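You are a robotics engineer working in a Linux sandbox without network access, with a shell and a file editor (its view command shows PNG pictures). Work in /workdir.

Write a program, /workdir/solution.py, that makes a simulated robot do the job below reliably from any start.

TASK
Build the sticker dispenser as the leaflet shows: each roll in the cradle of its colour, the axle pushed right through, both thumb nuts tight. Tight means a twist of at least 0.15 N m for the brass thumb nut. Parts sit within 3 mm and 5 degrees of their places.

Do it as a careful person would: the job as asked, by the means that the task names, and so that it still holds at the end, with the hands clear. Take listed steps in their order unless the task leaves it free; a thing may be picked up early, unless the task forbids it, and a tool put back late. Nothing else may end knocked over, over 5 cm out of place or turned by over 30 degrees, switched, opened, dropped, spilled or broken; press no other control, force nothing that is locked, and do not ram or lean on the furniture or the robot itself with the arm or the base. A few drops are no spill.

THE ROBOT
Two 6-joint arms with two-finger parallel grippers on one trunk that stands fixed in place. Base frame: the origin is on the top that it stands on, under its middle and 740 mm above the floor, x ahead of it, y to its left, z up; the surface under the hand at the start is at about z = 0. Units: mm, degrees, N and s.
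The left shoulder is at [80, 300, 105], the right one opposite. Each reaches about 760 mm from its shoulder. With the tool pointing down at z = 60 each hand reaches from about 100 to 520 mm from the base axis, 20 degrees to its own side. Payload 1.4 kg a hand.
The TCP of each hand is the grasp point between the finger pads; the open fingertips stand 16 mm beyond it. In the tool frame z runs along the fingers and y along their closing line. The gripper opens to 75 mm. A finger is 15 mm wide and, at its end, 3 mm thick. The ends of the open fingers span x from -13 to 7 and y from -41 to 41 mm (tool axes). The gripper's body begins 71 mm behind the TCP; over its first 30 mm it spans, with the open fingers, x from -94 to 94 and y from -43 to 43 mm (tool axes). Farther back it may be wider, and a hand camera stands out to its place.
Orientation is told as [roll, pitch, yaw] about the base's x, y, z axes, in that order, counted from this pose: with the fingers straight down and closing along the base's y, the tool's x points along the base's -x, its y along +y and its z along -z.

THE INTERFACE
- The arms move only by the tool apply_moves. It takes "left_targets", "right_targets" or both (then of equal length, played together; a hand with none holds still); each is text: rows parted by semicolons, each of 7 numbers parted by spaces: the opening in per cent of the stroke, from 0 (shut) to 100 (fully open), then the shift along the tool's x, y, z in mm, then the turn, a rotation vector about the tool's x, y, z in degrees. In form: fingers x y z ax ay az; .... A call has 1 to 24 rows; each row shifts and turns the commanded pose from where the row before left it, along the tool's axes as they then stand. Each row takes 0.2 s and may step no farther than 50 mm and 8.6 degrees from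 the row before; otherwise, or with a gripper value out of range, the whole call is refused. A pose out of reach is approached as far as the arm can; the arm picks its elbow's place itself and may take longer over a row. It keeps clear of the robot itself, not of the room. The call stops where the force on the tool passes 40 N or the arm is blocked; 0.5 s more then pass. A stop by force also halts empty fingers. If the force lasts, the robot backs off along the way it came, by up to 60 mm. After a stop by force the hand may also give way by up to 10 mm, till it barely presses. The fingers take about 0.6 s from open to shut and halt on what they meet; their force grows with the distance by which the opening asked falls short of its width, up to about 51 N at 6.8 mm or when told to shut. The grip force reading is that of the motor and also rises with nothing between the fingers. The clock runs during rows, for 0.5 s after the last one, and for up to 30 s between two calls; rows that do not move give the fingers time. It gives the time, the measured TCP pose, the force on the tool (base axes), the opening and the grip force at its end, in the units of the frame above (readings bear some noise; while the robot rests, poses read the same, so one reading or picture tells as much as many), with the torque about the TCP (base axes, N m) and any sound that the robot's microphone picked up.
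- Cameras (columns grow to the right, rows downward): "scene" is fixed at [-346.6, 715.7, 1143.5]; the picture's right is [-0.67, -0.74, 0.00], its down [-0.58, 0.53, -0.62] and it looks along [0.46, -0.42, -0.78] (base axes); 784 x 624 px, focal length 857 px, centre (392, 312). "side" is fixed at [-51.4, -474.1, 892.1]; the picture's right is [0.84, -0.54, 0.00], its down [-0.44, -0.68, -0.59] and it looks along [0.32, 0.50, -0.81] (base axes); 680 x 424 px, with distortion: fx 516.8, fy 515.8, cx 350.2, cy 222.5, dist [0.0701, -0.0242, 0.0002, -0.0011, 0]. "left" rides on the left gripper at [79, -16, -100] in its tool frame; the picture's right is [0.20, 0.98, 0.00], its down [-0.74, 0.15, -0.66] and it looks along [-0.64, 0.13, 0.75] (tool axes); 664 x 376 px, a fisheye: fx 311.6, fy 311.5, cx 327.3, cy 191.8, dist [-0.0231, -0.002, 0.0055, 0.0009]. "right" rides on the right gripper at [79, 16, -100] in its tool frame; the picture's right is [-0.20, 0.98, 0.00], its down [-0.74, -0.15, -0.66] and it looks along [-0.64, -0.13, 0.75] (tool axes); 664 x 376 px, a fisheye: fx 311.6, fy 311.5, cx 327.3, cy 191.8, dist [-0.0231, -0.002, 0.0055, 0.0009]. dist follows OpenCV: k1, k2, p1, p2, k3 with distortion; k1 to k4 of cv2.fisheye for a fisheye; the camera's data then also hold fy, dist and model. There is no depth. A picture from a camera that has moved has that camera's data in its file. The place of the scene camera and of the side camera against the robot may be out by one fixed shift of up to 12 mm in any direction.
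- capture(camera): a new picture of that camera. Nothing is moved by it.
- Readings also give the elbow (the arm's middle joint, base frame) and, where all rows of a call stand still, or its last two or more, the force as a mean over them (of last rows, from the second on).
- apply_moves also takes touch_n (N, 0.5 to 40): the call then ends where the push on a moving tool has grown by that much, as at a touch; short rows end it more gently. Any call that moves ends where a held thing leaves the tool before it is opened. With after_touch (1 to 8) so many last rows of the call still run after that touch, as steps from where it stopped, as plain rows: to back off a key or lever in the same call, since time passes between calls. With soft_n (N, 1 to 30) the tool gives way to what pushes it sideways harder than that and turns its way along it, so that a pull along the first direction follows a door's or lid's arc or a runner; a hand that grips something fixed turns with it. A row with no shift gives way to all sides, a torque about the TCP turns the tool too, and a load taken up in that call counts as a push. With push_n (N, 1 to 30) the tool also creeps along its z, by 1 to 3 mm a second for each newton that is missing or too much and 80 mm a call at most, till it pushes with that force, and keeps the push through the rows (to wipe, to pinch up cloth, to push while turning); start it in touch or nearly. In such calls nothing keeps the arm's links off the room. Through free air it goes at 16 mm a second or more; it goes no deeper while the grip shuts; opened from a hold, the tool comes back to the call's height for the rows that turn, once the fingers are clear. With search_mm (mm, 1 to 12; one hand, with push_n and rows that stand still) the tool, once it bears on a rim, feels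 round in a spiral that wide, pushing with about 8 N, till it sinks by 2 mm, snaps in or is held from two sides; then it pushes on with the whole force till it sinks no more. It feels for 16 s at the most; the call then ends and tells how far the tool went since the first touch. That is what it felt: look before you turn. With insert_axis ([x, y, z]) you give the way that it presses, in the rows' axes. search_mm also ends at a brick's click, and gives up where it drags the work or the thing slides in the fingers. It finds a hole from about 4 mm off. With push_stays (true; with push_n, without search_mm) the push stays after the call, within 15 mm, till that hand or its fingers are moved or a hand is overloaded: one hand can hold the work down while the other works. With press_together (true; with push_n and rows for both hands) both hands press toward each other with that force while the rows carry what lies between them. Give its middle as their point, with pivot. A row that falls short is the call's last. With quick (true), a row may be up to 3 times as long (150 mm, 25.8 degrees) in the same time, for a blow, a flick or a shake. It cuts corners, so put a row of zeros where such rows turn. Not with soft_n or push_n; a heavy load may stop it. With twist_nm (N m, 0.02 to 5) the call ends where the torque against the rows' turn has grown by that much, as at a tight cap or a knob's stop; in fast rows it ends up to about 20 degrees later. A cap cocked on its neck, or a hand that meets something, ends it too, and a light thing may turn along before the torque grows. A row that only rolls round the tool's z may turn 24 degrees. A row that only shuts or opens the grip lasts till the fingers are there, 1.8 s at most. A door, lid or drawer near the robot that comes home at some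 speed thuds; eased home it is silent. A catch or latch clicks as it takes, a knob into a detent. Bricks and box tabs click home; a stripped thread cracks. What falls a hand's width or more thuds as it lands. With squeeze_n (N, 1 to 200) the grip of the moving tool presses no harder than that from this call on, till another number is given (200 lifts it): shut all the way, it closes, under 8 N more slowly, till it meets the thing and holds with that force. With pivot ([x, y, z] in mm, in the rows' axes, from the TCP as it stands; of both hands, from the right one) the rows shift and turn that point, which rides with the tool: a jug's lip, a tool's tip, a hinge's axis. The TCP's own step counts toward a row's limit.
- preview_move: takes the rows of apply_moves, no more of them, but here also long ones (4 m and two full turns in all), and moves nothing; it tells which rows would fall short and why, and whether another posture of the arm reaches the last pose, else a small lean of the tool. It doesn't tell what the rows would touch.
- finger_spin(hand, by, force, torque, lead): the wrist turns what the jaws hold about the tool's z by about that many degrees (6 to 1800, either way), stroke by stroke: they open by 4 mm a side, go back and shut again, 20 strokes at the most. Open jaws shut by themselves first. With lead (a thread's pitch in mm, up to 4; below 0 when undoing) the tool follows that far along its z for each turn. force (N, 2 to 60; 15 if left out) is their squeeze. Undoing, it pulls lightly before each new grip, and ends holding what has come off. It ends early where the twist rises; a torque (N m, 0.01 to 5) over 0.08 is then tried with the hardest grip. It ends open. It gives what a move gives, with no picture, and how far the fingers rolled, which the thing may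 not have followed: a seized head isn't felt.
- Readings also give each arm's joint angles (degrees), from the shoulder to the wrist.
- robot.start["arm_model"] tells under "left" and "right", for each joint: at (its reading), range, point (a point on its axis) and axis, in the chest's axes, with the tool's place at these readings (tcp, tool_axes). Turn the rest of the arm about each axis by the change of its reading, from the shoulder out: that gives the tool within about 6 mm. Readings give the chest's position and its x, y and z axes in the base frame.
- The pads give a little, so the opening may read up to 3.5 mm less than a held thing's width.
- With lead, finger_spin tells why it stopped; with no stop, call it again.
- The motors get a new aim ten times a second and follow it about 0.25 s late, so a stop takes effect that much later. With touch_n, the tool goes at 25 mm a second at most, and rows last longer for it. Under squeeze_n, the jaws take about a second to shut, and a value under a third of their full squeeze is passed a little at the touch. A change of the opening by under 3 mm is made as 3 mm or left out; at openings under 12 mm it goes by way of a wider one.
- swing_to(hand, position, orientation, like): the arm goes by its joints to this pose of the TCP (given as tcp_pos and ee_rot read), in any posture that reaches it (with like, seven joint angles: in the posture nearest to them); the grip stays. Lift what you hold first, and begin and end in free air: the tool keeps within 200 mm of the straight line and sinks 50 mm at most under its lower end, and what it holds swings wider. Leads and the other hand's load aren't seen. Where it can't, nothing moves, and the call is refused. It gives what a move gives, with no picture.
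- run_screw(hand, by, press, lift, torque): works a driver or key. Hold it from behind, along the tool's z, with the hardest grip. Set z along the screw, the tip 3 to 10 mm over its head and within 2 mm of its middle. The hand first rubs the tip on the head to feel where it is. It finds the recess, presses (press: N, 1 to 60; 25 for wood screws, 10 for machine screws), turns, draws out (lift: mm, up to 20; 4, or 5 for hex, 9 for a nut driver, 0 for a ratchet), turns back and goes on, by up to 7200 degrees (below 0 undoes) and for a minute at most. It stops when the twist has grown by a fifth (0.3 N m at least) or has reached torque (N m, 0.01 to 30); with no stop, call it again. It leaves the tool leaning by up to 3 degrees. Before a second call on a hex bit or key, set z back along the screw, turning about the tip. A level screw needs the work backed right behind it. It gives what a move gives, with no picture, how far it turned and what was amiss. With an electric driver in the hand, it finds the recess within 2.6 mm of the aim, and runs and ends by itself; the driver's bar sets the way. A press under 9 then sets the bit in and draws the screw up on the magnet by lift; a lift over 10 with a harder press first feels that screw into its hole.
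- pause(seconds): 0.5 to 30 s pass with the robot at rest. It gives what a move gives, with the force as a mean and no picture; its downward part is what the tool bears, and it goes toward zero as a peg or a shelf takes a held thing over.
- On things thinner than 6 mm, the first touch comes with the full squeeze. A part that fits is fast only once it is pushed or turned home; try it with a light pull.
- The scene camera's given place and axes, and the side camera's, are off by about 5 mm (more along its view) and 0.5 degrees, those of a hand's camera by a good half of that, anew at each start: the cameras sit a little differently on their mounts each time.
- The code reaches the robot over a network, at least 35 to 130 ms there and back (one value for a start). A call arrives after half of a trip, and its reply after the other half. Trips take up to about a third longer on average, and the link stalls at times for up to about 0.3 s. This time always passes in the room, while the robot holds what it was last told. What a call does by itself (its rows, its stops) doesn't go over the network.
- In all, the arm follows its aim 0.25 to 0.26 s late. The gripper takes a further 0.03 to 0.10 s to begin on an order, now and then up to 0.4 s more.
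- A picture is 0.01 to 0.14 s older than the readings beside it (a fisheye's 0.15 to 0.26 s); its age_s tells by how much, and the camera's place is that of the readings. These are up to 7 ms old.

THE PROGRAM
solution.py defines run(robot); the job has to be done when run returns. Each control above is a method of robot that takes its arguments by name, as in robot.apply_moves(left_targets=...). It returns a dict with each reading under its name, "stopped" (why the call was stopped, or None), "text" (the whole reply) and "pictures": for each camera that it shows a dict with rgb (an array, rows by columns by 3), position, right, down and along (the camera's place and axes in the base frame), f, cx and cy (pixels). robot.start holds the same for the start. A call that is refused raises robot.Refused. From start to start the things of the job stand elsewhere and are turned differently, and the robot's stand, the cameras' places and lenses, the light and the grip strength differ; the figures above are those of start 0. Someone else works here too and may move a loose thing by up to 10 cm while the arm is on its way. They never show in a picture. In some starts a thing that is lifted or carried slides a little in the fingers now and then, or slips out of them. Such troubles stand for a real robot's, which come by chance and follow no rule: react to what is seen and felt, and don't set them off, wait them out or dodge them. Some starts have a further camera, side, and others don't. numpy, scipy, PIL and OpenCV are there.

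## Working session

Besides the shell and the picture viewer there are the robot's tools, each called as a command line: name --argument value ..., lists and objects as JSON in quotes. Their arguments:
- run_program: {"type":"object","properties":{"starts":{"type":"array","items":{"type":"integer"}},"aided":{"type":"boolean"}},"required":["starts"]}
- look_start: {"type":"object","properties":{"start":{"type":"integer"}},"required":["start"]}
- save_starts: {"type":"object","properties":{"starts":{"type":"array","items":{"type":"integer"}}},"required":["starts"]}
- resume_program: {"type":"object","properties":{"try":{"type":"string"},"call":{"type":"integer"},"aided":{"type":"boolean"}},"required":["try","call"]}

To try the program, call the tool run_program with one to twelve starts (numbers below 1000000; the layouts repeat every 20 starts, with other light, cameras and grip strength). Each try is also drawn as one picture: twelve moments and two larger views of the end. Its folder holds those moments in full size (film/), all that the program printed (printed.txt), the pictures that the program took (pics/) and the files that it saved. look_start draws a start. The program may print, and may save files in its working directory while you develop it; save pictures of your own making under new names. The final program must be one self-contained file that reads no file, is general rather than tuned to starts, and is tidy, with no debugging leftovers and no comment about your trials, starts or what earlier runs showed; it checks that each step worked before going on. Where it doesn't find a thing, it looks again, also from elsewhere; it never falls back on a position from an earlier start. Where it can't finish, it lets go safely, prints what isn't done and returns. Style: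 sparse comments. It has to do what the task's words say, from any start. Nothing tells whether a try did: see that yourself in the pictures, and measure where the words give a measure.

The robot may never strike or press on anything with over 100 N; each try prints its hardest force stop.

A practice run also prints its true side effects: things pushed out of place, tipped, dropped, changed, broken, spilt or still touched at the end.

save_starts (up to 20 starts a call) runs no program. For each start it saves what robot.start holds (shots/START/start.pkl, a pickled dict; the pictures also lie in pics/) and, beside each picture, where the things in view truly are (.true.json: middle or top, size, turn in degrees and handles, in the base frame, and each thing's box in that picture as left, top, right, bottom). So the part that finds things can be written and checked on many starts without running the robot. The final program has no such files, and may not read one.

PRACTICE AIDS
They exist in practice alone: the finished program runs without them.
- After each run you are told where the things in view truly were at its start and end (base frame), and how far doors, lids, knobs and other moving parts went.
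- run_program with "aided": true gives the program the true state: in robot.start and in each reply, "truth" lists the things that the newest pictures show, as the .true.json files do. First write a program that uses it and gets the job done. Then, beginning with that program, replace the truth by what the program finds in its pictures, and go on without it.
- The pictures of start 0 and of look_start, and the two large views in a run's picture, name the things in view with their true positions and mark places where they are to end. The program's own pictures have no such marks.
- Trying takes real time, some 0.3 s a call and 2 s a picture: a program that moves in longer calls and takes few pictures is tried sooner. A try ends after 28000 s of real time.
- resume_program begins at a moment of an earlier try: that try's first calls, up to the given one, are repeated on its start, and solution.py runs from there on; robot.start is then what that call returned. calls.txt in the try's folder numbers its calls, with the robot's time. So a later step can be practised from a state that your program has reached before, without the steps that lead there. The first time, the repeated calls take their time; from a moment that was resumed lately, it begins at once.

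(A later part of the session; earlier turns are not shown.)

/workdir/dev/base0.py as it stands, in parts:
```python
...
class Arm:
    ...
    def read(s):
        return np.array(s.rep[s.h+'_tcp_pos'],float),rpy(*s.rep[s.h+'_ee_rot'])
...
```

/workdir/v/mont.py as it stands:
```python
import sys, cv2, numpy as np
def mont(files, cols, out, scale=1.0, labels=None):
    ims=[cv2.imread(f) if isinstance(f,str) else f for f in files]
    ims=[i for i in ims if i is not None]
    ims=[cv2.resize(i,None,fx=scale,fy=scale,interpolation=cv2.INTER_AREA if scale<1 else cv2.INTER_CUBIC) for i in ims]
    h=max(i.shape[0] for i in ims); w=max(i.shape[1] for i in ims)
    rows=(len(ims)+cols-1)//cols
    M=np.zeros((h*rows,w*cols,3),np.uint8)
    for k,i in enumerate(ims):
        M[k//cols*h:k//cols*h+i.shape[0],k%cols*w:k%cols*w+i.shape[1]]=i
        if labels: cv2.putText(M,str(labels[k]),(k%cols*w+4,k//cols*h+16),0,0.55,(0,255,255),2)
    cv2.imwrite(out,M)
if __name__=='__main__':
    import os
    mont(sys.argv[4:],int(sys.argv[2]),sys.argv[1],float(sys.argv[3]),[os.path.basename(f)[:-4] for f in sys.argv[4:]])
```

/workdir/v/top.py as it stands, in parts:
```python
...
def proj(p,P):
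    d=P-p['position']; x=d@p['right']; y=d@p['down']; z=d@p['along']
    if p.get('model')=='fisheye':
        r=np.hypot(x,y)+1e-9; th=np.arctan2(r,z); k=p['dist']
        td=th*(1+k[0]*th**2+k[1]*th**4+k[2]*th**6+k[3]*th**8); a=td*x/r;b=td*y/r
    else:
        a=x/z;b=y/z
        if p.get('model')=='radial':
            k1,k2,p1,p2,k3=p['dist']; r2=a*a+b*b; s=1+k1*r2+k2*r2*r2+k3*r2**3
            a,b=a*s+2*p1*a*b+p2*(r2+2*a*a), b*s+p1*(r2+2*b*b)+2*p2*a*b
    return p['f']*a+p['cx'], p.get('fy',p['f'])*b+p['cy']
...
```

View /workdir/v/f_left.png

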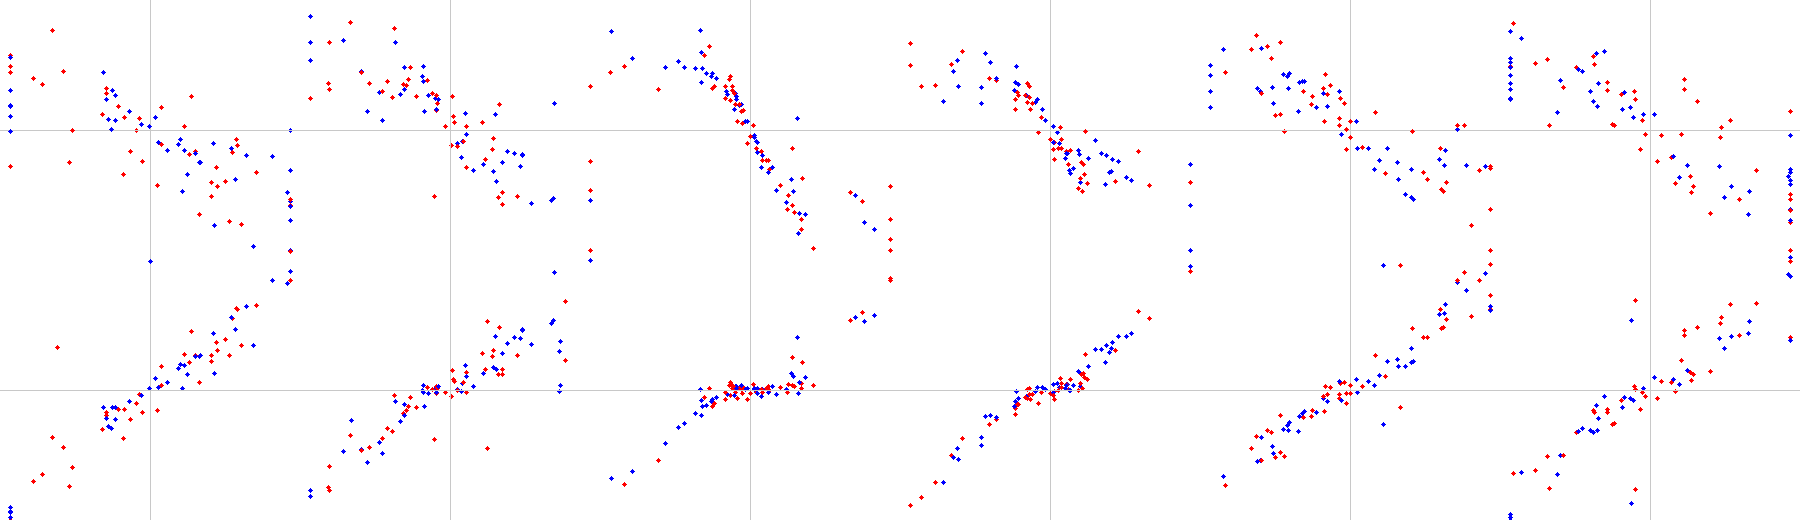

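```bash
cd /workdir; mkdir -p src; cat > src/a_geom.py <<'E'
import itertools

import cv2
import numpy as np
from scipy.spatial import ConvexHull
from scipy.spatial.transform import Rotation

X, Y, Z = np.eye(3)


# ---------------------------------------------------------------- geometry

def turn(vector):
    return Rotation.from_rotvec(np.radians(vector)).as_matrix()


def turn_of(R):
    return np.degrees(Rotation.from_matrix(R).as_rotvec())


def pose(p=(0, 0, 0), R=np.eye(3)):
    T = np.eye(4)
    T[:3, :3], T[:3, 3] = R, p
    return T


def inv(T):
    return pose(-T[:3, :3].T @ T[:3, 3], T[:3, :3].T)


def act(T, points):
    return np.asarray(points, float) @ T[:3, :3].T + T[:3, 3]


def shifted(T, by):
    return pose(by) @ T


def nudge(step):
    return pose(step[:3], turn(step[3:]))


def gap(A, B):
    """Shift and turn that lead from pose A to pose B, in the outer frame."""
    return np.r_[B[:3, 3] - A[:3, 3], turn_of(B[:3, :3] @ A[:3, :3].T)]


def moved(T, step):
    return pose(T[:3, 3] + step[:3], turn(step[3:]) @ T[:3, :3])


def norm(v):
    return np.linalg.norm(v, axis=-1)


def unit(v):
    return v / (norm(v)[..., None] + 1e-12)


def angle(a, b):
    return np.degrees(np.arccos(np.clip(unit(np.asarray(a)) @ unit(np.asarray(b)), -1, 1)))


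def box(xs, ys, zs):
    return np.array(list(itertools.product(xs, ys, zs)), float)


def prism(outline_xz, ys):
    return np.array([(x, y, z) for y in ys for x, z in outline_xz], float)


def ring(centre, axis, radius, n=32):
    a = np.arange(n) * 2 * np.pi / n
    u = unit(np.cross(axis, Z if abs(axis[2]) < 0.9 else X))
    return np.asarray(centre) + radius * (np.outer(np.cos(a), u) + np.outer(np.sin(a), np.cross(axis, u)))


def lathe(centre, axis, profile, n=32):
    return np.vstack([ring(np.asarray(centre) + h * axis, axis, r, n) for h, r in profile])
E
cat > src/b_vision.py <<'E'


# ---------------------------------------------------------------- seeing

DARK, VIVID, PLAIN, LIGHT = range(4)


class Shape:
    """Convex solids and hole rims in one frame, with sample points along their edges."""

    def __init__(self):
        self.solids = []
        self.corners = np.zeros((0, 3))
        self.rows = []

    def solid(self, corners, look=None, spacing=2.5, creases=False, hides=True):
        hull = ConvexHull(corners)
        normals = hull.equations[:, :3]
        if hides:
            planes = hull.equations[np.unique(hull.equations.round(4), axis=0, return_index=True)[1]]
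            middle = (corners.min(0) + corners.max(0)) / 2
            self.solids.append((planes, middle, norm(corners - middle).max()))
        for face, others in enumerate(hull.neighbors if look is not None else ()):
            for k, other in enumerate(others):
                bend = normals[face] @ normals[other]
                if other > face and bend < 0.9995:
                    i, j = np.delete(hull.simplices[face], k)
                    self._edge(corners, i, j, normals[face], normals[other], look, spacing, creases and bend < 0.8)
        self.corners = np.vstack([self.corners, corners])
        return self

    def rim(self, corners, facing, look):
        for i in range(len(corners)):
            inward = 0.02 * unit(corners.mean(0) - corners[i])
            self._edge(corners, i, (i + 1) % len(corners), facing + inward, inward - facing, look, 99, None)
        self.corners = np.vstack([self.corners, corners])
        return self

    def _edge(self, corners, i, j, n1, n2, look, spacing, crease):
        count = max(1, round(norm(corners[i] - corners[j]) / spacing))
        first = len(self.corners)
        for t in (np.arange(count) + 0.5) / count:
            self.rows.append((first + i, first + j, t, look, 2 if crease is None else crease, *n1, *n2))

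    def done(self):
        rows = np.array(self.rows, float).reshape(-1, 11)
        a, b = self.corners[rows[:, 0].astype(int)], self.corners[rows[:, 1].astype(int)]
        self.points, self.tangents = a + rows[:, 2:3] * (b - a), unit(b - a)
        self.look, self.mode = rows[:, 3].astype(int), rows[:, 4].astype(int)
        self.n1, self.n2 = rows[:, 5:8], rows[:, 8:]
        return self

    def hides(self, eye, points, margin=0.0):
        """Which points cannot be seen from the eye, with every solid grown by the margin."""
        rays = points - eye
        lengths = norm(rays)
        hidden = np.zeros(len(points), bool)
        for planes, middle, radius in self.solids:
            along = np.clip(rays @ (middle - eye) / lengths ** 2, 0, 1)
            near = np.flatnonzero(~hidden & (norm(eye + along[:, None] * rays - middle) < radius + 2 * abs(margin)))
            if len(near):
                slope = rays[near] @ planes[:, :3].T + 1e-9
                t = -(planes[:, :3] @ eye + planes[:, 3] - margin) / slope
                enter = np.where(slope < 0, t, 0).max(1)
                hidden[near] = enter < np.minimum(np.where(slope > 0, t, 1).min(1), 1)
        return hidden


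class View:
    """A picture with its lens, its camera's pose T and the solids that stand in its way."""

    def __init__(self, picture):
        self.lens = {k: v for k, v in picture.items() if k != 'rgb'}
        axes = np.array([picture['right'], picture['down'], picture['along']], float).T
        self.T = pose(picture['position'], Rotation.from_matrix(axes).as_matrix())
        self.rgb = cv2.GaussianBlur(picture['rgb'].astype(np.float32), (0, 0), 0.7)
        self.focal = np.array([picture['f'], picture.get('fy', picture['f'])])
        self.middle = np.array([picture['cx'], picture['cy']]) - 0.5
        self.fisheye = picture.get('model') == 'fisheye'
        self.blockers = []

    def _bent(self, theta):
        return theta * np.polyval([*self.lens['dist'][::-1], 1], theta ** 2)

    def pixels(self, points):
        p = act(inv(self.T), points)
        if self.fisheye:
            r = np.hypot(p[..., :1], p[..., 1:2]) + 1e-9
            xy = p[..., :2] / r * self._bent(np.minimum(np.arctan2(r, p[..., 2:]), 1.5))
        else:
            xy = np.clip(p[..., :2] / np.maximum(p[..., 2:], 1), -1.2, 1.2)
            if 'dist' in self.lens:
                r2 = (xy ** 2).sum(-1, keepdims=True)
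                xy = xy * (1 + self.lens['dist'][0] * r2 + self.lens['dist'][1] * r2 ** 2)
        return xy * self.focal + self.middle

    def rays(self, pixels):
        xy = (np.asarray(pixels, float) - self.middle) / self.focal
        r = norm(xy)[..., None] + 1e-9
        theta = r if self.fisheye else np.arctan(r)
        for _ in range(4 if self.fisheye else 0):
            theta = theta + r - self._bent(theta)
        return np.concatenate([xy / r * np.sin(theta), np.cos(theta)], -1) @ self.T[:3, :3].T

    def on_level(self, pixels, z):
        rays = self.rays(pixels)
        return self.T[:3, 3] + rays * (z - self.T[2, 3]) / np.minimum(rays[..., 2:], -1e-3)

    def inside(self, pixels, border=3):
        ok = ((pixels >= border) & (pixels <= np.array(self.rgb.shape[1::-1]) - 1 - border)).all(-1)
        return ok & (norm(pixels - self.middle) < 325 - border) if self.fisheye else ok

    def shows(self, points, skip=None):
        ok = self.inside(self.pixels(points))
        for shape, T, margin in self.blockers:
            if shape is not skip:
                back = inv(T)
                ok[ok] = ~shape.hides(act(back, self.T[:3, 3]), act(back, points[ok]), margin)
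        return ok

    def colours(self, pixels, image=None):
        flat = pixels.reshape(-1, 2).astype(np.float32)
        padded = np.vstack([flat, np.zeros((-len(flat) % 512 or 512, 2), np.float32)]).reshape(-1, 512, 2)
        image = self.rgb if image is None else image
        found = cv2.remap(image, padded, None, cv2.INTER_LINEAR, borderMode=cv2.BORDER_REPLICATE)
        return found.reshape(padded.size // 2, -1)[:len(flat)].reshape(*pixels.shape[:-1], -1)

    def outline(self, shape, T):
        """Indices of the shape's edge points that should show, and their kind of contrast."""
        eye = act(inv(T), self.T[:3, 3])
        sight = unit(eye - shape.points)
        f1, f2 = (sight * shape.n1).sum(1), (sight * shape.n2).sum(1)
        contour = np.where(shape.mode == 2, f1 > 0.2, f1 * f2 < 0)
        index = np.flatnonzero(contour | ((shape.mode == 1) & (f1 > 0.1) & (f2 > 0.1)))
        index = index[self.shows(act(T, shape.points[index]), shape)]
        index = index[~shape.hides(eye, shape.points[index] + 0.3 * sight[index], -0.15)]
        return index, np.where(contour[index], shape.look[index], PLAIN)

    def edge_frames(self, shape, T, index):
        """Pixels of edge points and the picture's directions that point outward there."""
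        points, tangents = act(T, shape.points[index]), shape.tangents[index] @ T[:3, :3].T
        across = unit(np.cross(tangents, points - self.T[:3, 3]))
        across *= np.sign((across * ((shape.n1 + shape.n2)[index] @ T[:3, :3].T)).sum(1) + 1e-9)[:, None]
        uv = self.pixels(points)
        normals = unit(self.pixels(points + 0.2 * tangents) - uv) @ [[0, 1], [-1, 0]]
        return uv, normals * np.sign(((self.pixels(points + 0.2 * across) - uv) * normals).sum(1) + 1e-12)[:, None]

    def contrast(self, uv, normals, look, reach):
        """How much like the expected edge the picture is, at whole pixels across each edge point."""
        across = np.arange(-reach - 1, reach + 2)[None, :, None, None] * normals[:, None, None]
        along = np.array([-1.5, 0, 1.5])[None, None, :, None] * (normals @ [[0, 1], [-1, 0]])[:, None, None]
        rgb = self.colours(uv[:, None, None] + across + along).mean(2)
        rise = rgb[:, 2:] - rgb[:, :-2]
        vivid = np.ptp(rgb, axis=2)
        kinds = [rise.mean(2), vivid[:, :-2] - vivid[:, 2:], norm(rise) / 1.7, -rise.mean(2)]
        return np.maximum(np.choose(look[:, None], kinds), 0)

    def matches(self, shape, T, index, look, reach):
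        """For each edge point the picture's nearest fitting edge: pixel, direction and weight."""
        uv, normals = self.edge_frames(shape, T, index)
        c = self.contrast(uv, normals, look, reach + 1)
        before, here, after = c[:, :-2], c[:, 1:-1], c[:, 2:]
        offsets = np.arange(-reach, reach + 1)
        merit = np.sqrt(here) * ((here >= before) & (here > after)) * np.exp(-(offsets / reach) ** 2)
        k = merit.argmax(1)
        before, here, after, merit = (a[np.arange(len(k)), k] for a in (before, here, after, merit))
        offset = offsets[k] + (after - before) / (2 * np.maximum(2 * here - before - after, 1e-3))
        weight = (merit > 0) * np.clip((here - 3) / 15, 0, 1)
        return uv + np.clip(offset, -reach - 1, reach + 1)[:, None] * normals, normals, weight


class Fit:
    def __init__(self, T, share, count, spread):
        self.T, self.share, self.count, self.spread = T, share, count, spread


def align(views, shape, T, sigma, frame=None, reaches=(6, 4, 2, 2), start=None):
    """The pose near T at which the shape's edges lie on those of the views.

    sigma holds the expected errors (mm, degrees) along and about the axes of the frame.
    """
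    frame = T if frame is None else frame
    local = inv(frame) @ T
    sigma = np.asarray(sigma, float)
    prior = np.linalg.inv(sigma) if sigma.ndim == 2 else np.diag(sigma ** -2)
    x = np.zeros(6) if start is None else gap(np.eye(4), inv(frame) @ start @ inv(local))
    for reach in reaches:
        now = frame @ nudge(x) @ local
        found, hits, count = [], 0, 0
        for view in views:
            index, look = view.outline(shape, now)
            found.append((view, shape.points[index], *view.matches(shape, now, index, look, reach)))

        def misses(x):
            now = frame @ nudge(x) @ local
            return np.concatenate([((v.pixels(act(now, p)) - uv) * n).sum(1) for v, p, uv, n, _ in found])

        weight = np.concatenate([f[4] for f in found])
        miss = misses(x)
        J = np.array([(misses(x + 0.01 * e) - miss) / 0.01 for e in np.eye(6)]).T
        for scale in (0.6, 0.4, 0.3, 0.3):
            w = weight / (1 + (miss / (scale * reach)) ** 2) ** 2 / 2
            H = J.T @ (J * w[:, None]) + prior
            step = -np.linalg.solve(H, J.T @ (w * miss) + prior @ x)
            x, miss = x + step, miss + J @ step
    hits = (weight * (abs(miss) < 1)).sum()
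    return Fit(frame @ nudge(x) @ local, hits / max(len(miss), 1), hits, np.linalg.inv(H))


def search(views, shape, poses, blur=1.5, most=250):
    """Rates poses that lie near the first one by the edges that the views show under them."""
    total, count = np.zeros(len(poses)), 0
    stack = np.array(poses)
    for view in views:
        index, look = view.outline(shape, poses[0])
        keep = np.linspace(0, len(index) - 1, min(most, len(index))).astype(int)
        index, look = index[keep], look[keep]
        normals = view.edge_frames(shape, poses[0], index)[1]
        soft = cv2.GaussianBlur(view.rgb, (0, 0), blur)
        soft = np.dstack([soft.mean(2), np.ptp(soft, axis=2)])
        slopes = np.dstack([*np.gradient(soft, axis=(1, 0))]).astype(np.float32) * 2.5 * blur
        uv = view.pixels(np.einsum('kij,nj->kni', stack[:, :3, :3], shape.points[index]) + stack[:, None, :3, 3])
        g = view.colours(uv, slopes)
        light, vivid = (g[..., :2] * normals[:, :1] + g[..., 2:] * normals[:, 1:]).transpose(2, 0, 1)
        c = np.maximum(np.choose(look[None], [light, -vivid, np.hypot(light, vivid) / 2, -light]), 0)
        total += (c / (c + 20) * view.inside(uv)).sum(1)
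        count += len(index)
    return total / max(count, 1)


def around(T, frame, spans, steps):
    """T and a grid of poses about it, along and about the axes of the frame."""
    axes = [np.arange(-(s // d), s // d + 1) * d if s else [0] for s, d in zip(spans, steps)]
    grid = np.array([(0,) * 6, *itertools.product(*axes)], float)
    nudges = np.tile(np.eye(4), (len(grid), 1, 1))
    nudges[:, :3, :3], nudges[:, :3, 3] = turn(grid[:, 3:]), grid[:, :3]
    return frame @ nudges @ inv(frame) @ T
E
cat > dev/lib.py <<'E'
import sys,os,glob,pickle,json,time
sys.path.insert(0,'/workdir/v')
from mont import mont
for f in sorted(glob.glob('/workdir/src/[a-y]_*.py')):
    exec(compile(open(f).read(),f,'exec'))
np.set_printoptions(precision=2,suppress=True,linewidth=170)
def rpy(r,p,y): return Rotation.from_euler('xyz',[r,p,y],degrees=True).as_matrix()@np.diag([-1.,1,-1])
def overlay(view,items,s=2,crop=None,gamma=.7,rot=True):
    im=(255*(np.clip(view.rgb,0,255)/255)**gamma).astype('u1')[...,::-1]
    x0,y0,x1,y1=crop or (0,0,im.shape[1],im.shape[0])
    x0=max(0,int(x0));y0=max(0,int(y0));x1=int(x1);y1=int(y1)
    im=cv2.resize(np.ascontiguousarray(im[y0:y1,x0:x1]),None,fx=s,fy=s,interpolation=cv2.INTER_CUBIC)
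    cols=[(0,255,0),(255,255,0),(0,0,255),(255,0,255)]
    for shape,T in items:
        idx,look=view.outline(shape,T)
        for (u,v),l in zip(view.pixels(act(T,shape.points[idx])),look):
            cv2.circle(im,(int(((u-x0+.5)*s-.5)*16),int(((v-y0+.5)*s-.5)*16)),12 if s<3 else 20,cols[l],-1,cv2.LINE_AA,4)
    return cv2.rotate(im,cv2.ROTATE_180) if rot and view.fisheye else im
E
python3 - <<'E'
exec(open('/workdir/dev/lib.py').read())
log,mv=pickle.load(open('runs/004_start1/log.pkl','rb'))
print([(i,r['tag']) for i,r in enumerate(log) if r['tag']!='small'])
P=[list(r['pictures'].values())[0] for r in log]
mont([P[i]['rgb'][::-1,::-1,::-1] for i in (0,2,4)]+[P[i]['rgb'][::-1,::-1,::-1] for i,r in enumerate(log) if r['tag']=='fing'][5::2],3,'v/m.png',1)
E
```

```text
[(0, 'fing'), (1, 'fing'), (2, 'fing'), (3, 'fing'), (4, 'fing'), (5, 'base'), (6, 'base'), (7, 'base'), (8, 'base'), (9, 'base'), (10, 'base'), (11, 'base'), (12, 'base'), (13, 'base'), (14, 'base'), (15, 'base'), (16, 'base'), (17, 'left'), (18, 'left'), (19, 'left'), (20, 'left'), (21, 'left'), (22, 'left'), (23, 'left'), (24, 'left'), (25, 'left'), (26, 'left'), (27, 'left'), (28, 'left'), (29, 'left'), (48, 'fing'), (49, 'fing'), (50, 'fing'), (51, 'fing'), (52, 'fing'), (53, 'right'), (54, 'right'), (55, 'right'), (56, 'right'), (57, 'right'), (58, 'right'), (59, 'right'), (60, 'right'), (61, 'right')]
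```

View /workdir/v/m.png

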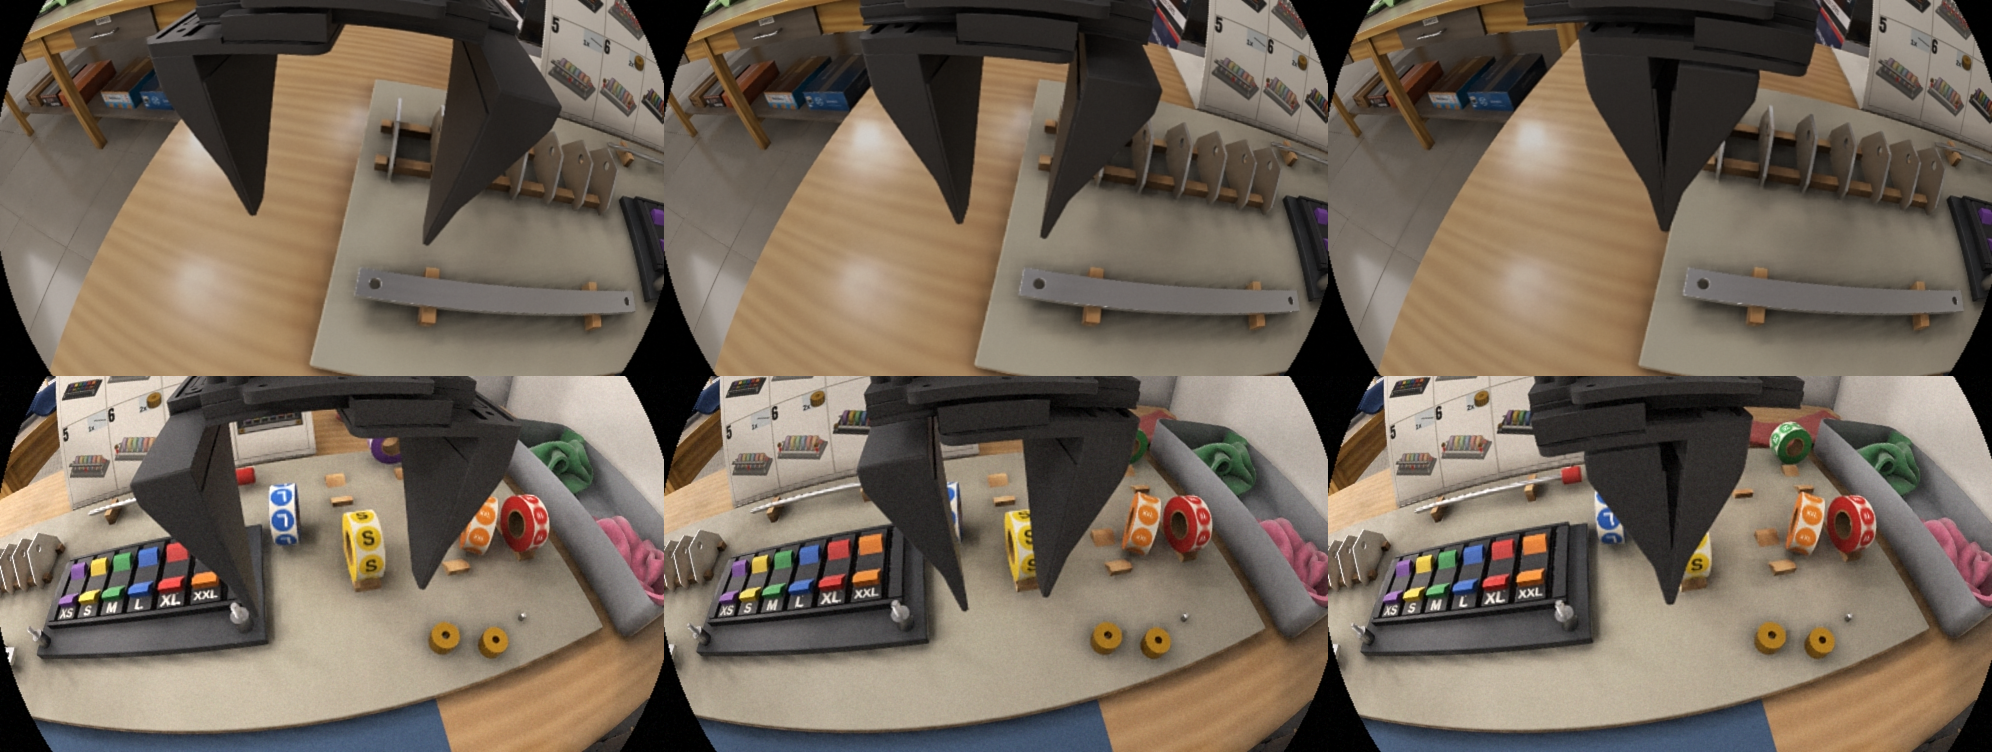

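```bash
cd /workdir; cat >> dev/lib.py <<'E'
def planeview(view,O,U,V,ur,vr,s,gamma=.6,step=10):
    us=np.arange(ur[0],ur[1],np.sign(ur[1]-ur[0])/s);vs=np.arange(vr[0],vr[1],np.sign(vr[1]-vr[0])/s)
    Pp=np.array(O,float)+us[None,:,None]*U+vs[:,None,None]*V
    uv=view.pixels(Pp).astype('f4')
    im=cv2.remap(view.rgb,uv,None,cv2.INTER_CUBIC)
    im=np.ascontiguousarray((255*(np.clip(im,0,255)/255)**gamma).astype('u1')[...,::-1])
    for u in range(-1000,1000,step):
        if min(ur)<u<max(ur):
            c=int(abs(u-ur[0])*s); cv2.putText(im,str(u),(c-10,12),0,.35,(0,255,255))
            for v in range(-1000,1000,step):
                if min(vr)<v<max(vr): cv2.circle(im,(c,int(abs(v-vr[0])*s)),1,(0,255,255),-1)
    for v in range(-1000,1000,step):
        if min(vr)<v<max(vr): cv2.putText(im,str(v),(0,int(abs(v-vr[0])*s)+4),0,.35,(0,255,255))
    return im
def tcp(r,h): return pose(r[h+'_tcp_pos'],rpy(*r[h+'_ee_rot']))
def start(s): return pickle.load(open(f'/workdir/shots/{s}/start.pkl','rb'))
E
python3 - <<'E'
exec(open('/workdir/dev/lib.py').read())
for h in ('left','right'):
    M=[inv(tcp(start(s),h))@View(start(s)['pictures'][h]).T for s in range(20)]
    R=Rotation.from_matrix([m[:3,:3] for m in M]).mean()
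    print(h,np.mean([m[:3,3] for m in M],0),np.std([m[:3,3] for m in M],0),R.as_matrix().T.round(4).tolist(),np.std([turn_of(m[:3,:3]@R.as_matrix().T) for m in M],0),R.as_rotvec(degrees=True))
st=start(1);v=View(st['pictures']['left']);v.T=inv(tcp(st,'left'))@v.T
a=[planeview(v,[0,y,0],X,Z,(30,-90),(-85,30),5) for y in (37.5,-37.5)]
log,mv=pickle.load(open('runs/004_start1/log.pkl','rb'))
v2=View(log[4]['pictures']['left']);v2.T=v.T
a.append(planeview(v2,[0,0,0],Y,Z,(60,-60),(-85,30),5))
a.append(planeview(v,[0,0,0],Y,Z,(100,-100),(-85,30),3))
a.append(overlay(v,[],s=3,crop=(130,110,330,376),gamma=.5));a.append(overlay(v,[],s=3,crop=(360,110,560,376),gamma=.5))
mont(a,3,'v/m.png')
E
```

```text
left [ 78.47 -16.2  -99.73] [0.8  0.75 0.41] [[0.203, 0.9792, -0.0002], [-0.7385, 0.153, -0.6566], [-0.6429, 0.1335, 0.7542]] [0.07 0.06 0.05] [-34.36 -27.95  74.7 ]
right [  78.84   16.37 -100.28] [0.43 0.43 0.11] [[-0.2027, 0.9792, -0.0001], [-0.7385, -0.1529, -0.6567], [-0.6431, -0.133, 0.7542]] [0.06 0.06 0.06] [-29.51 -36.24  96.81]
```

View /workdir/v/m.png

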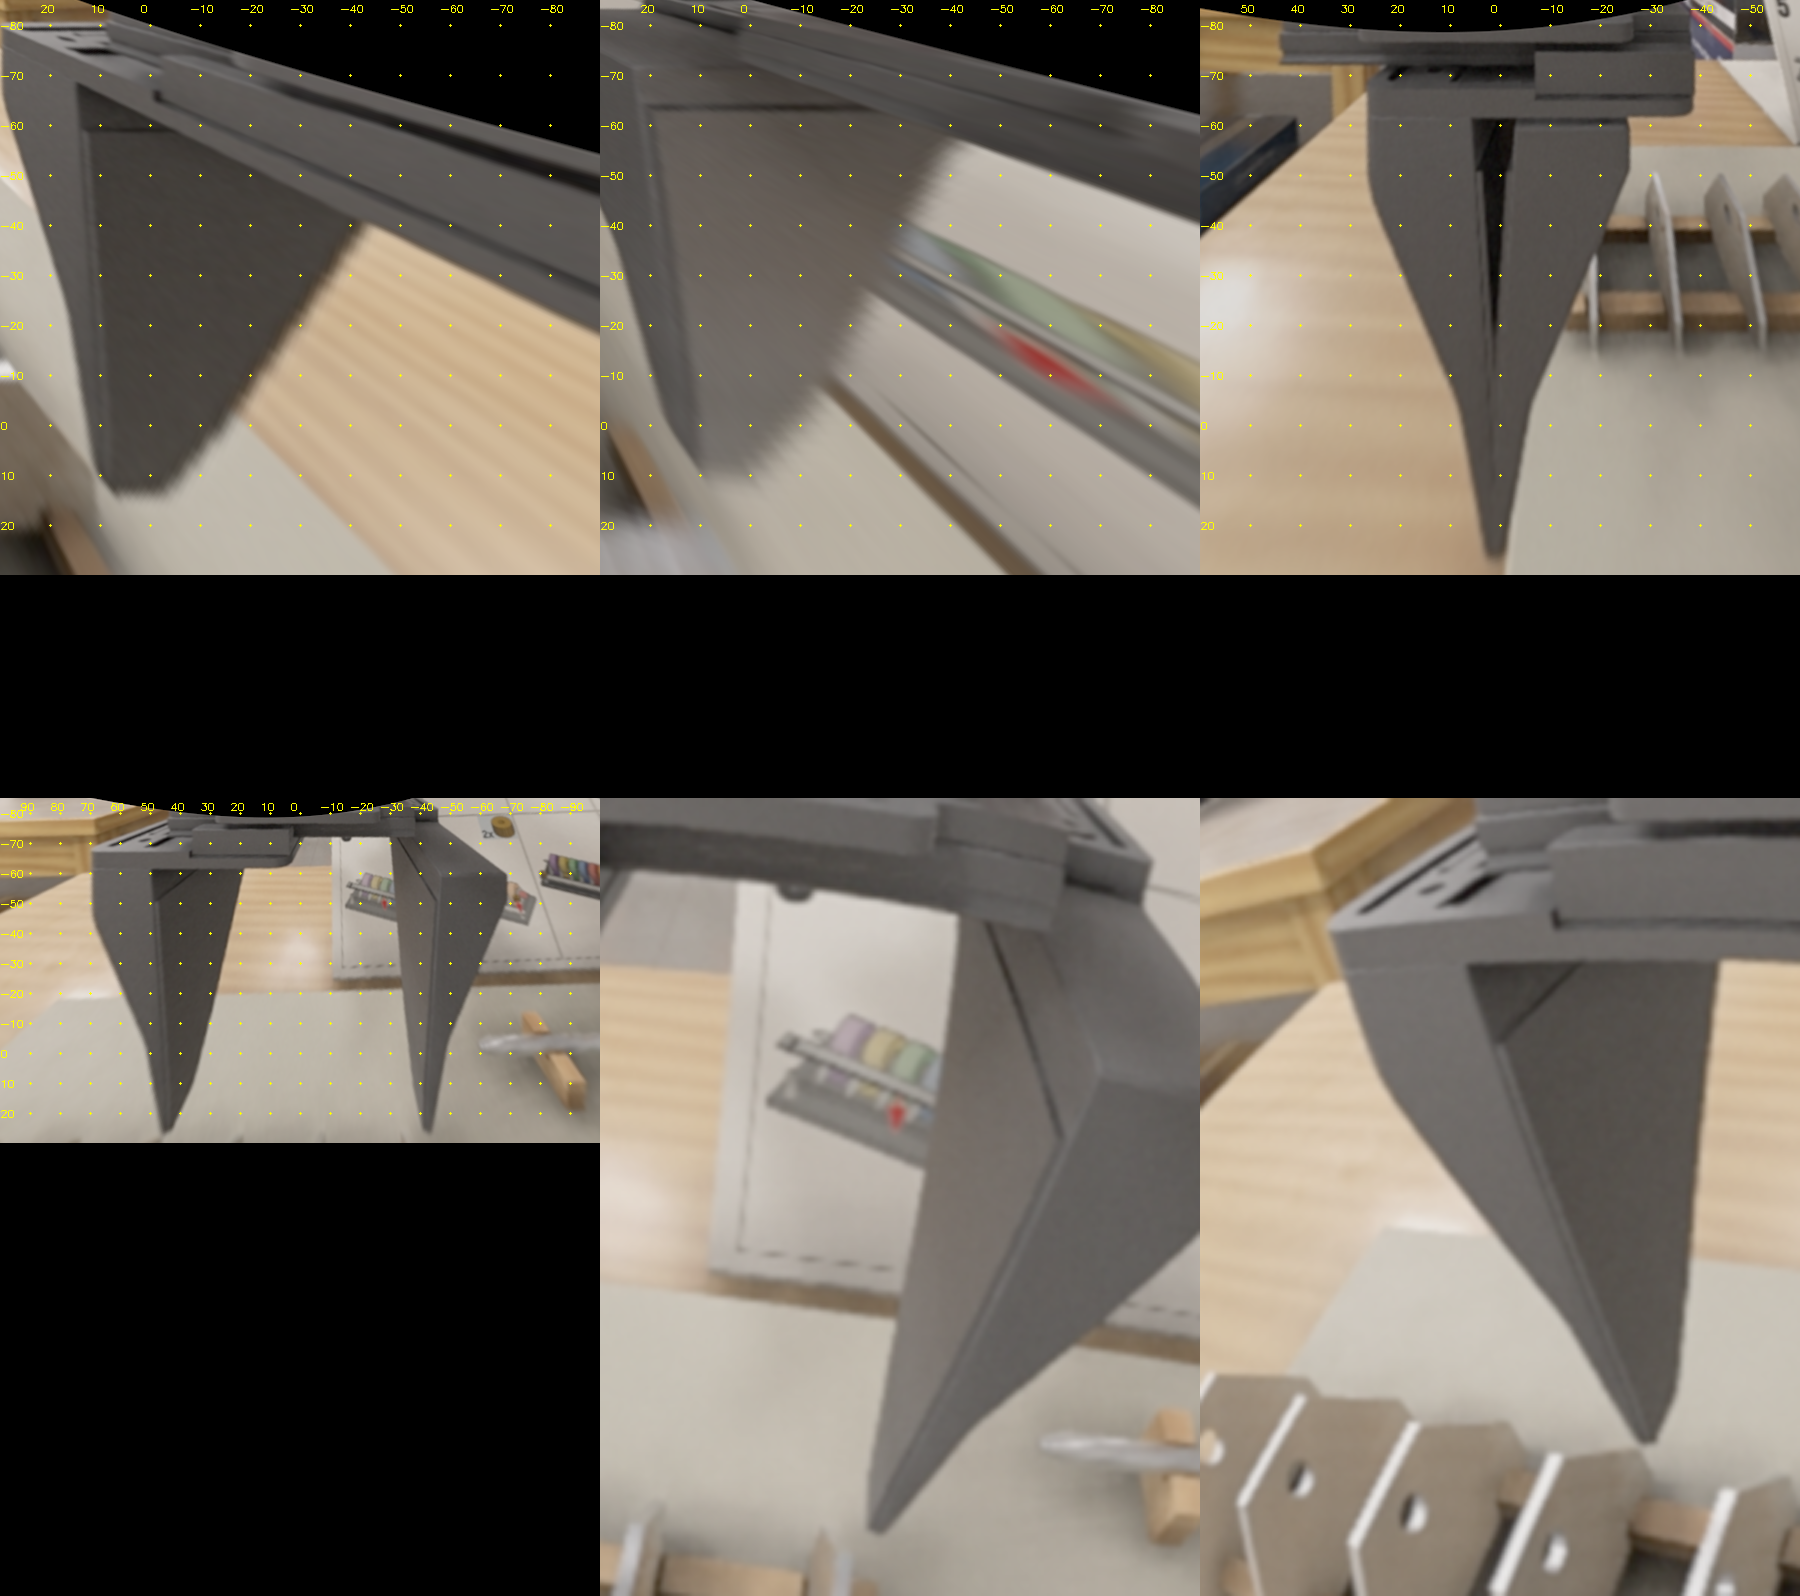

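```bash
cd /workdir; cat > dev/ba.py <<'E'
exec(open('/workdir/dev/lib.py').read())
from types import SimpleNamespace as NS
class Bare(Shape):
    def solid(s,c,*a,**k): s.corners=np.vstack([s.corners,c]);return s
    def rim(s,c,*a,**k): s.corners=np.vstack([s.corners,c]);return s
    def done(s): return s
def bundle(build,params,obs,poses,psig,reaches,fixed=(),verbose=True):
    """build(NS,Shape)->dict of shapes; obs: (view, pose index, [(key,T)], extra blockers); poses: camera poses"""
    names=[k for k in params if k not in fixed]; val={k:(v[0] if isinstance(v,tuple) else v) for k,v in params.items()}
    sig=np.array([params[k][1] if isinstance(params[k],tuple) else 3. for k in names]); v0=np.array([val[k] for k in names],float)
    P0=[T.copy() for T in poses]; n=len(names); N=n+6*len(poses)
    for reach in reaches:
        shapes=build(NS(**val),Shape); dC={k:[] for k in shapes}
        for k in names:
            b=build(NS(**{**val,k:val[k]+.01}),Bare)
            for key in shapes: dC[key].append((b[key].corners-shapes[key].corners)/.01)
        dC={k:np.array(v).reshape(n,-1,3) for k,v in dC.items()}
        data=[]
        for view,pi,items,extra in obs:
            view.T=poses[pi]; view.blockers=[(shapes[k],T,.0) for k,T in items if len(items)>1]+extra(view.T)
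            for key,T in items:
                sh=shapes[key]; idx,look=view.outline(sh,T)
                if len(idx)==0: continue
                uv,nr,w=view.matches(sh,T,idx,look,reach)
                Pw=act(T,sh.points[idx]); u0=view.pixels(Pw); r=((u0-uv)*nr).sum(1)
                G=np.stack([((view.pixels(Pw+.01*e)-u0)*nr).sum(1)/.01 for e in np.eye(3)],1)
                rows=np.array(sh.rows)[idx]; i,j,t=rows[:,0].astype(int),rows[:,1].astype(int),rows[:,2]
                dP=dC[key][:,i]*(1-t)[None,:,None]+dC[key][:,j]*t[None,:,None]
                Jp=np.einsum('knc,nc->nk',dP,G@T[:3,:3])
                Jc=-np.hstack([G,np.cross(Pw-view.T[:3,3],G)*np.pi/180])
                data.append((pi,np.hstack([Jp,Jc]),r,w,key))
        x=np.zeros(N)
        cur=np.r_[np.array([val[k] for k in names])-v0,np.concatenate([gap(a,b) for a,b in zip(P0,poses)])]
        pr=np.r_[sig,np.concatenate([psig[i] if np.ndim(psig)==2 else psig for i in range(len(poses))])]**-2.
        for sc in (.6,.4,.3,.3):
            H=np.diag(pr);g=pr*(cur+x)
            for pi,J,r,w,_ in data:
                ix=np.r_[:n,n+6*pi:n+6*pi+6]; rr=r+J@x[ix]; ww=w/(1+(rr/(sc*reach))**2)**2
                H[np.ix_(ix,ix)]+=J.T@(J*ww[:,None]);g[ix]+=J.T@(ww*rr)
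            x-=np.linalg.solve(H,g)
        for k,d in zip(names,x): val[k]+=d
        for i in range(len(poses)): poses[i]=moved(poses[i],x[n+6*i:n+6*i+6])
        if verbose:
            st={}
            for pi,J,r,w,key in data: st.setdefault(key,[]).append((abs(r)<.7)*w)
            print(reach,{k:round(np.concatenate(v).mean(),2) for k,v in st.items()})
    for view,pi,items,extra in obs: view.T=poses[pi]
    sd=np.sqrt(np.diag(np.linalg.inv(H)))[:n]
    if verbose: print(', '.join(f'{k}={val[k]:.2f}'+('?' if s>.5 else '') for k,s in zip(names,sd)))
    return val,build(NS(**val),Shape)
MOUNT={'left':pose([78.6,-16.3,-100],Rotation.from_matrix(np.array([[0.2029,0.9792,0],[-0.7385,0.153,-0.6566],[-0.643,0.1333,0.7542]]).T).as_matrix()),
'right':pose([78.6,16.3,-100],Rotation.from_matrix(np.array([[-0.2029,0.9792,0],[-0.7385,-0.153,-0.6566],[-0.643,-0.1333,0.7542]]).T).as_matrix())}
E
cat > dev/ba_fing.py <<'E'
exec(open('/workdir/dev/ba.py').read())
par=dict(z0=(16,.3),n0=(6,1),f0=(-6,2),o0=3,z1=(2,2),f1=(-16,2),z2=(-12,2),n2=(7,1),f2=(-25,2),i2=(.8,.5),o2=7,z3=(-56,3),n3=(10,1),f3=(-52,2),i3=(2.5,1),o3=23,o3b=24,z3b=(-64,3),zt=(-68,2),xt=(10,1))
def build(p,S):
    out={}
    for key,s in (('far',1),('near',-1)):
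        sh=S()
        tip=[(p.n0,0,p.z0),(p.f0,0,p.z0),(p.n0,p.o0,p.z0),(p.f0,2,p.z0),(p.f1,p.i2/2,p.z1)]
        mid=[(p.n2,p.i2,p.z2),(p.f2,p.i2,p.z2),(p.n2,p.o2,p.z2),(p.f2,5,p.z2)]
        z3,o3=(p.z3,p.o3) if s>0 else (p.z3b,p.o3b)
        top=[(p.n3,p.i3,-56),(p.f3,p.i3,-56),(p.n3,o3,z3),(p.f3,15,-56)]
        sh.solid(np.array(tip+mid)*[1,s,1],DARK,1.).solid(np.array(mid+top)*[1,s,1],DARK,1.5)
        sh.solid(box((-60,p.xt),(2*s,24*s),(-75,-60 if s<0 else -55)))
        out[key]=sh.done()
    return out
if __name__=='__main__':
    obs=[];poses=[]
    MIR=np.diag([1,-1,1,1.])
    def add(pic,h,w,pi):
        v=View(pic); m=MIR if h=='right' else np.eye(4)
        body=Shape().solid(box((-94,14),(-43,43),(-100,-63))).done()
        obs.append((v,pi,[('far',m@pose([0,w/2,0])),('near',m@pose([0,-w/2,0]))],lambda T:[(body,np.eye(4),0)]))
    log,mv=pickle.load(open('runs/004_start1/log.pkl','rb'))
    for s in range(20):
        st=start(s)
        for h in ('left','right'):
            add(st['pictures'][h],h,st[h+'_width'],len(poses))
            if s==1:
                for k in range(1,5):
                    i=k+(0 if h=='left' else 48); w=[m[3][h+'_width'] for m in mv if m[4]==i][-1]; print(h,w)
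                    for _ in range(4): add(log[i]['pictures'][h],h,w,len(poses))
            poses.append(MOUNT[h].copy())
    val,sh=bundle(build,par,obs,poses,np.array([1.5,1.5,1.5,.2,.2,.2]),(10,8,6,4,3,2,2,2))
    G=np.array([gap(MOUNT[('left','right')[i%2]],p) for i,p in enumerate(poses)])
    Gg=np.array([gap(MOUNT[h],inv(tcp(start(s),h))@View(start(s)['pictures'][h]).T) for s in range(20) for h in('left','right')])
    print(G[::2].mean(0),G[1::2].mean(0),G.std(0),[np.corrcoef(G[:,i],Gg[:,i])[0,1].round(2) for i in range(6)]);print(np.c_[G,Gg][:8])
    pickle.dump((val,poses),open('dev/fing.pkl','wb'))
    mont([overlay(obs[i][0],[(sh[k],T) for k,T in obs[i][2]],s=2.2,crop=(110,110,560,376)) for i in (2,7,15,19)],2,'v/m.png')
E
time python3 dev/ba_fing.py
```

```text
left 53.1
left 33.9
left 15.0
left 0.0
right 53.1
right 33.9
right 15.0
right 0.0
10 {'far': np.float32(0.13), 'near': np.float32(0.07)}
8 {'far': np.float32(0.61), 'near': np.float32(0.57)}
6 {'far': np.float32(0.62), 'near': np.float32(0.56)}
4 {'far': np.float32(0.63), 'near': np.float32(0.56)}
3 {'far': np.float32(0.64), 'near': np.float32(0.61)}
2 {'far': np.float32(0.66), 'near': np.float32(0.64)}
2 {'far': np.float32(0.66), 'near': np.float32(0.66)}
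2 {'far': np.float32(0.66), 'near': np.float32(0.66)}
z0=15.27, n0=6.24, f0=-4.63, o0=2.86, z1=1.39?, f1=-18.47?, z2=-10.37, n2=6.03, f2=-27.50, i2=0.63, o2=7.48, z3=-53.43, n3=8.89, f3=-69.43, i3=3.77, o3=21.62, o3b=26.23, z3b=-62.00, zt=-68.00?, xt=10.00?
[-0.15  0.13  0.26 -0.07  0.    0.05] [ 0.94  0.19  0.11 -0.   -0.02 -0.02] [2.54 1.41 3.2  0.12 0.08 0.12] [np.float64(0.12), np.float64(0.11), np.float64(-0.27), np.float64(-0.18), np.float64(0.14), np.float64(-0.1)]
[[-7.66 -1.22  6.58  0.23 -0.07  0.09 -0.85 -1.07  0.16 -0.11  0.01 -0.1 ]
 [ 2.28 -0.1   2.14 -0.05 -0.09  0.13 -0.14  0.55 -0.25 -0.07 -0.07 -0.14]
 [-2.35  1.76  2.05 -0.07  0.15  0.21  0.13  1.07 -0.07 -0.03 -0.05  0.04]
 [ 1.56  0.95 -2.35 -0.17  0.09 -0.31  0.89 -0.1  -0.24 -0.01 -0.07  0.07]
 [-3.18 -0.08 -0.6  -0.07 -0.05  0.19  0.23 -0.6   1.01 -0.05 -0.13  0.03]
 [-2.82  0.98  1.06  0.   -0.02 -0.12  0.18  0.44 -0.31 -0.03 -0.05  0.08]
 [ 4.02  1.4  -1.37  0.1   0.1  -0.14  0.13  0.74  0.3  -0.08 -0.1  -0.04]
 [ 1.5   0.44  0.3   0.08 -0.22 -0.    0.22 -0.36 -0.23 -0.09 -0.12 -0.08]]
real	0m3.374s
user	0m3.243s
sys	0m0.406s
```

View /workdir/v/m.png

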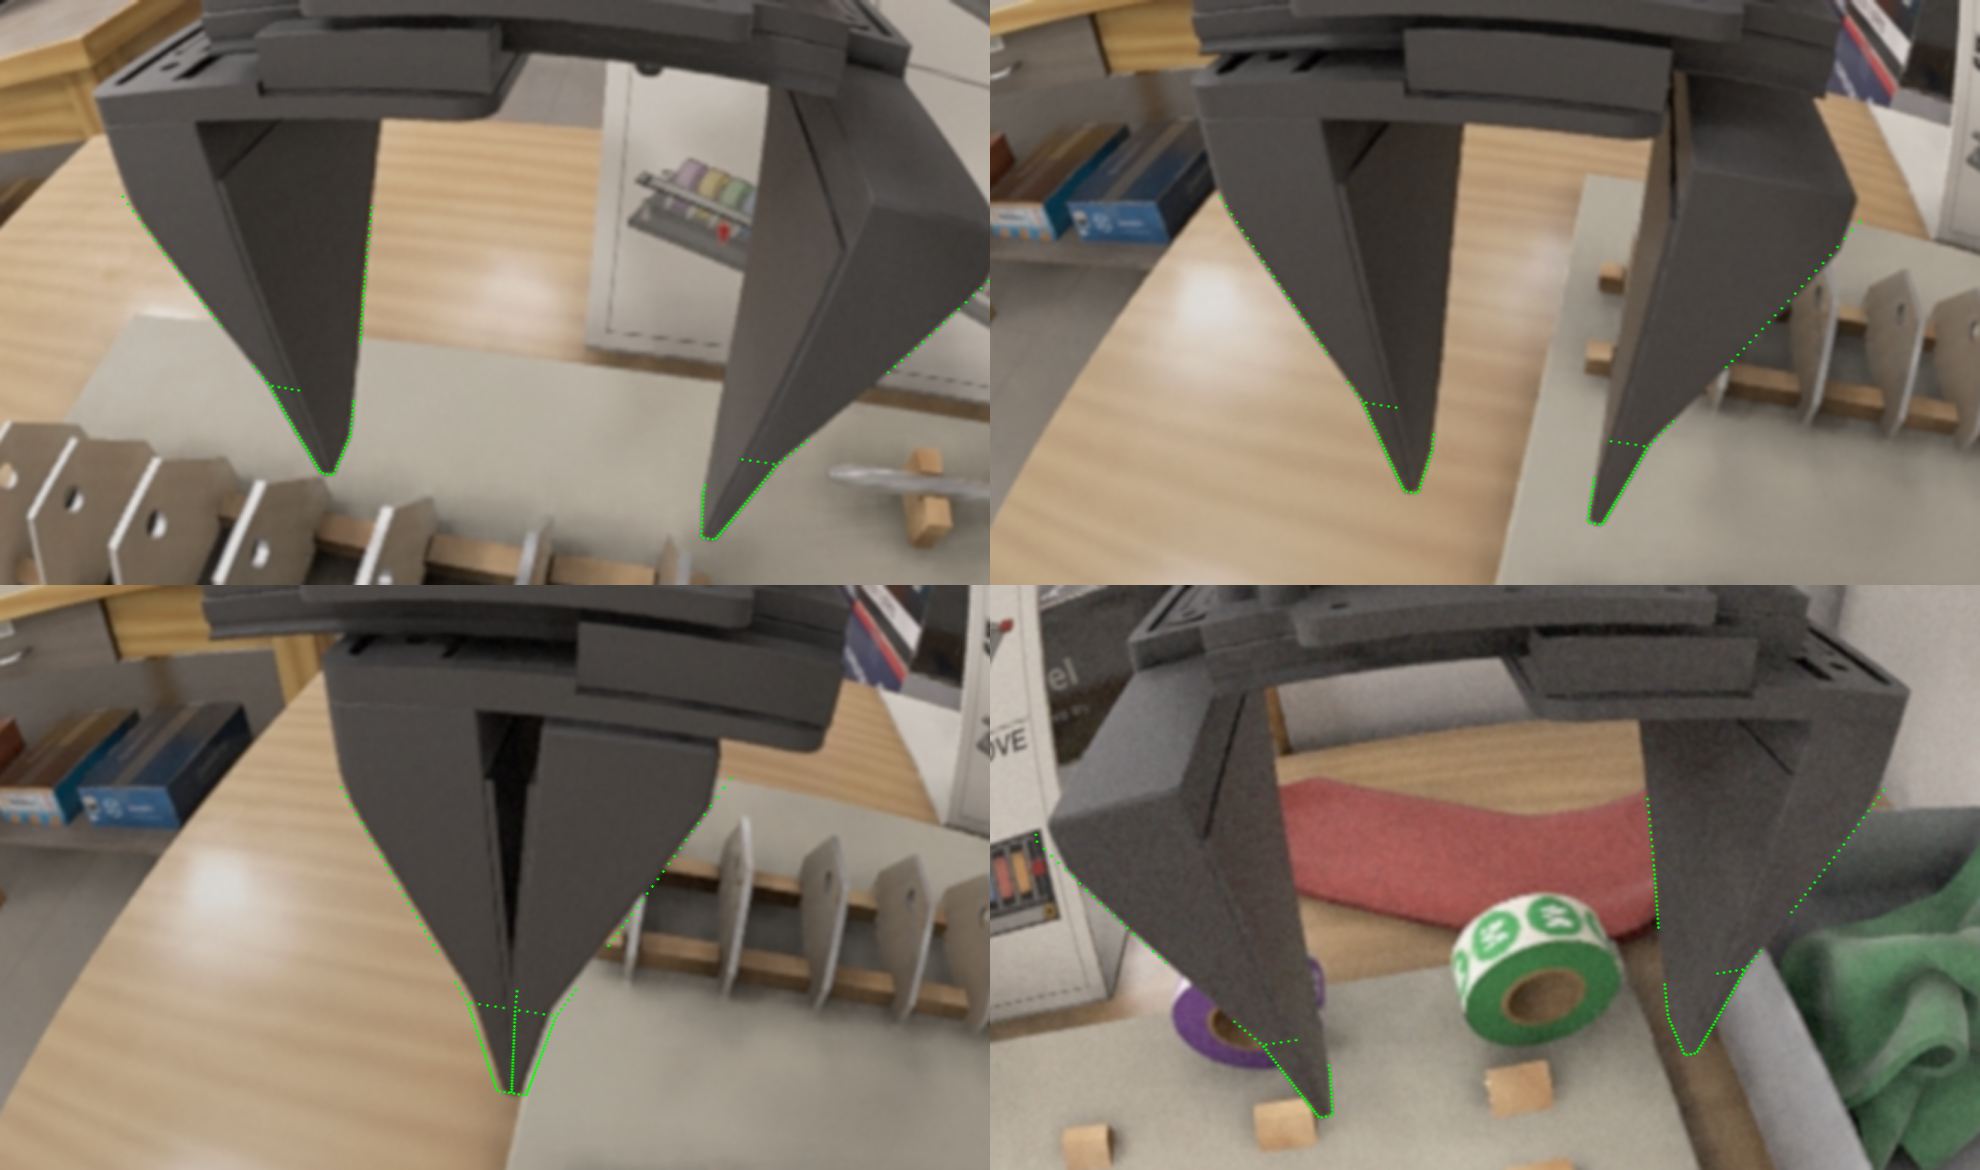

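```bash
cd /workdir; python3 - <<'E'
exec(open('/workdir/dev/lib.py').read())
a=[]
for s,c,o in ((14,'side',(340,30)),(5,'side',(340,130)),(2,'side',(340,30))):
    v=View(start(s)['pictures'][c]); a.append(planeview(v,[o[0],o[1],14],Y,X,(500,-480),(260,-180),1.9,.8,50))
mont(a[:2],1,'v/m.png')
E
```

```text
(no output)
```

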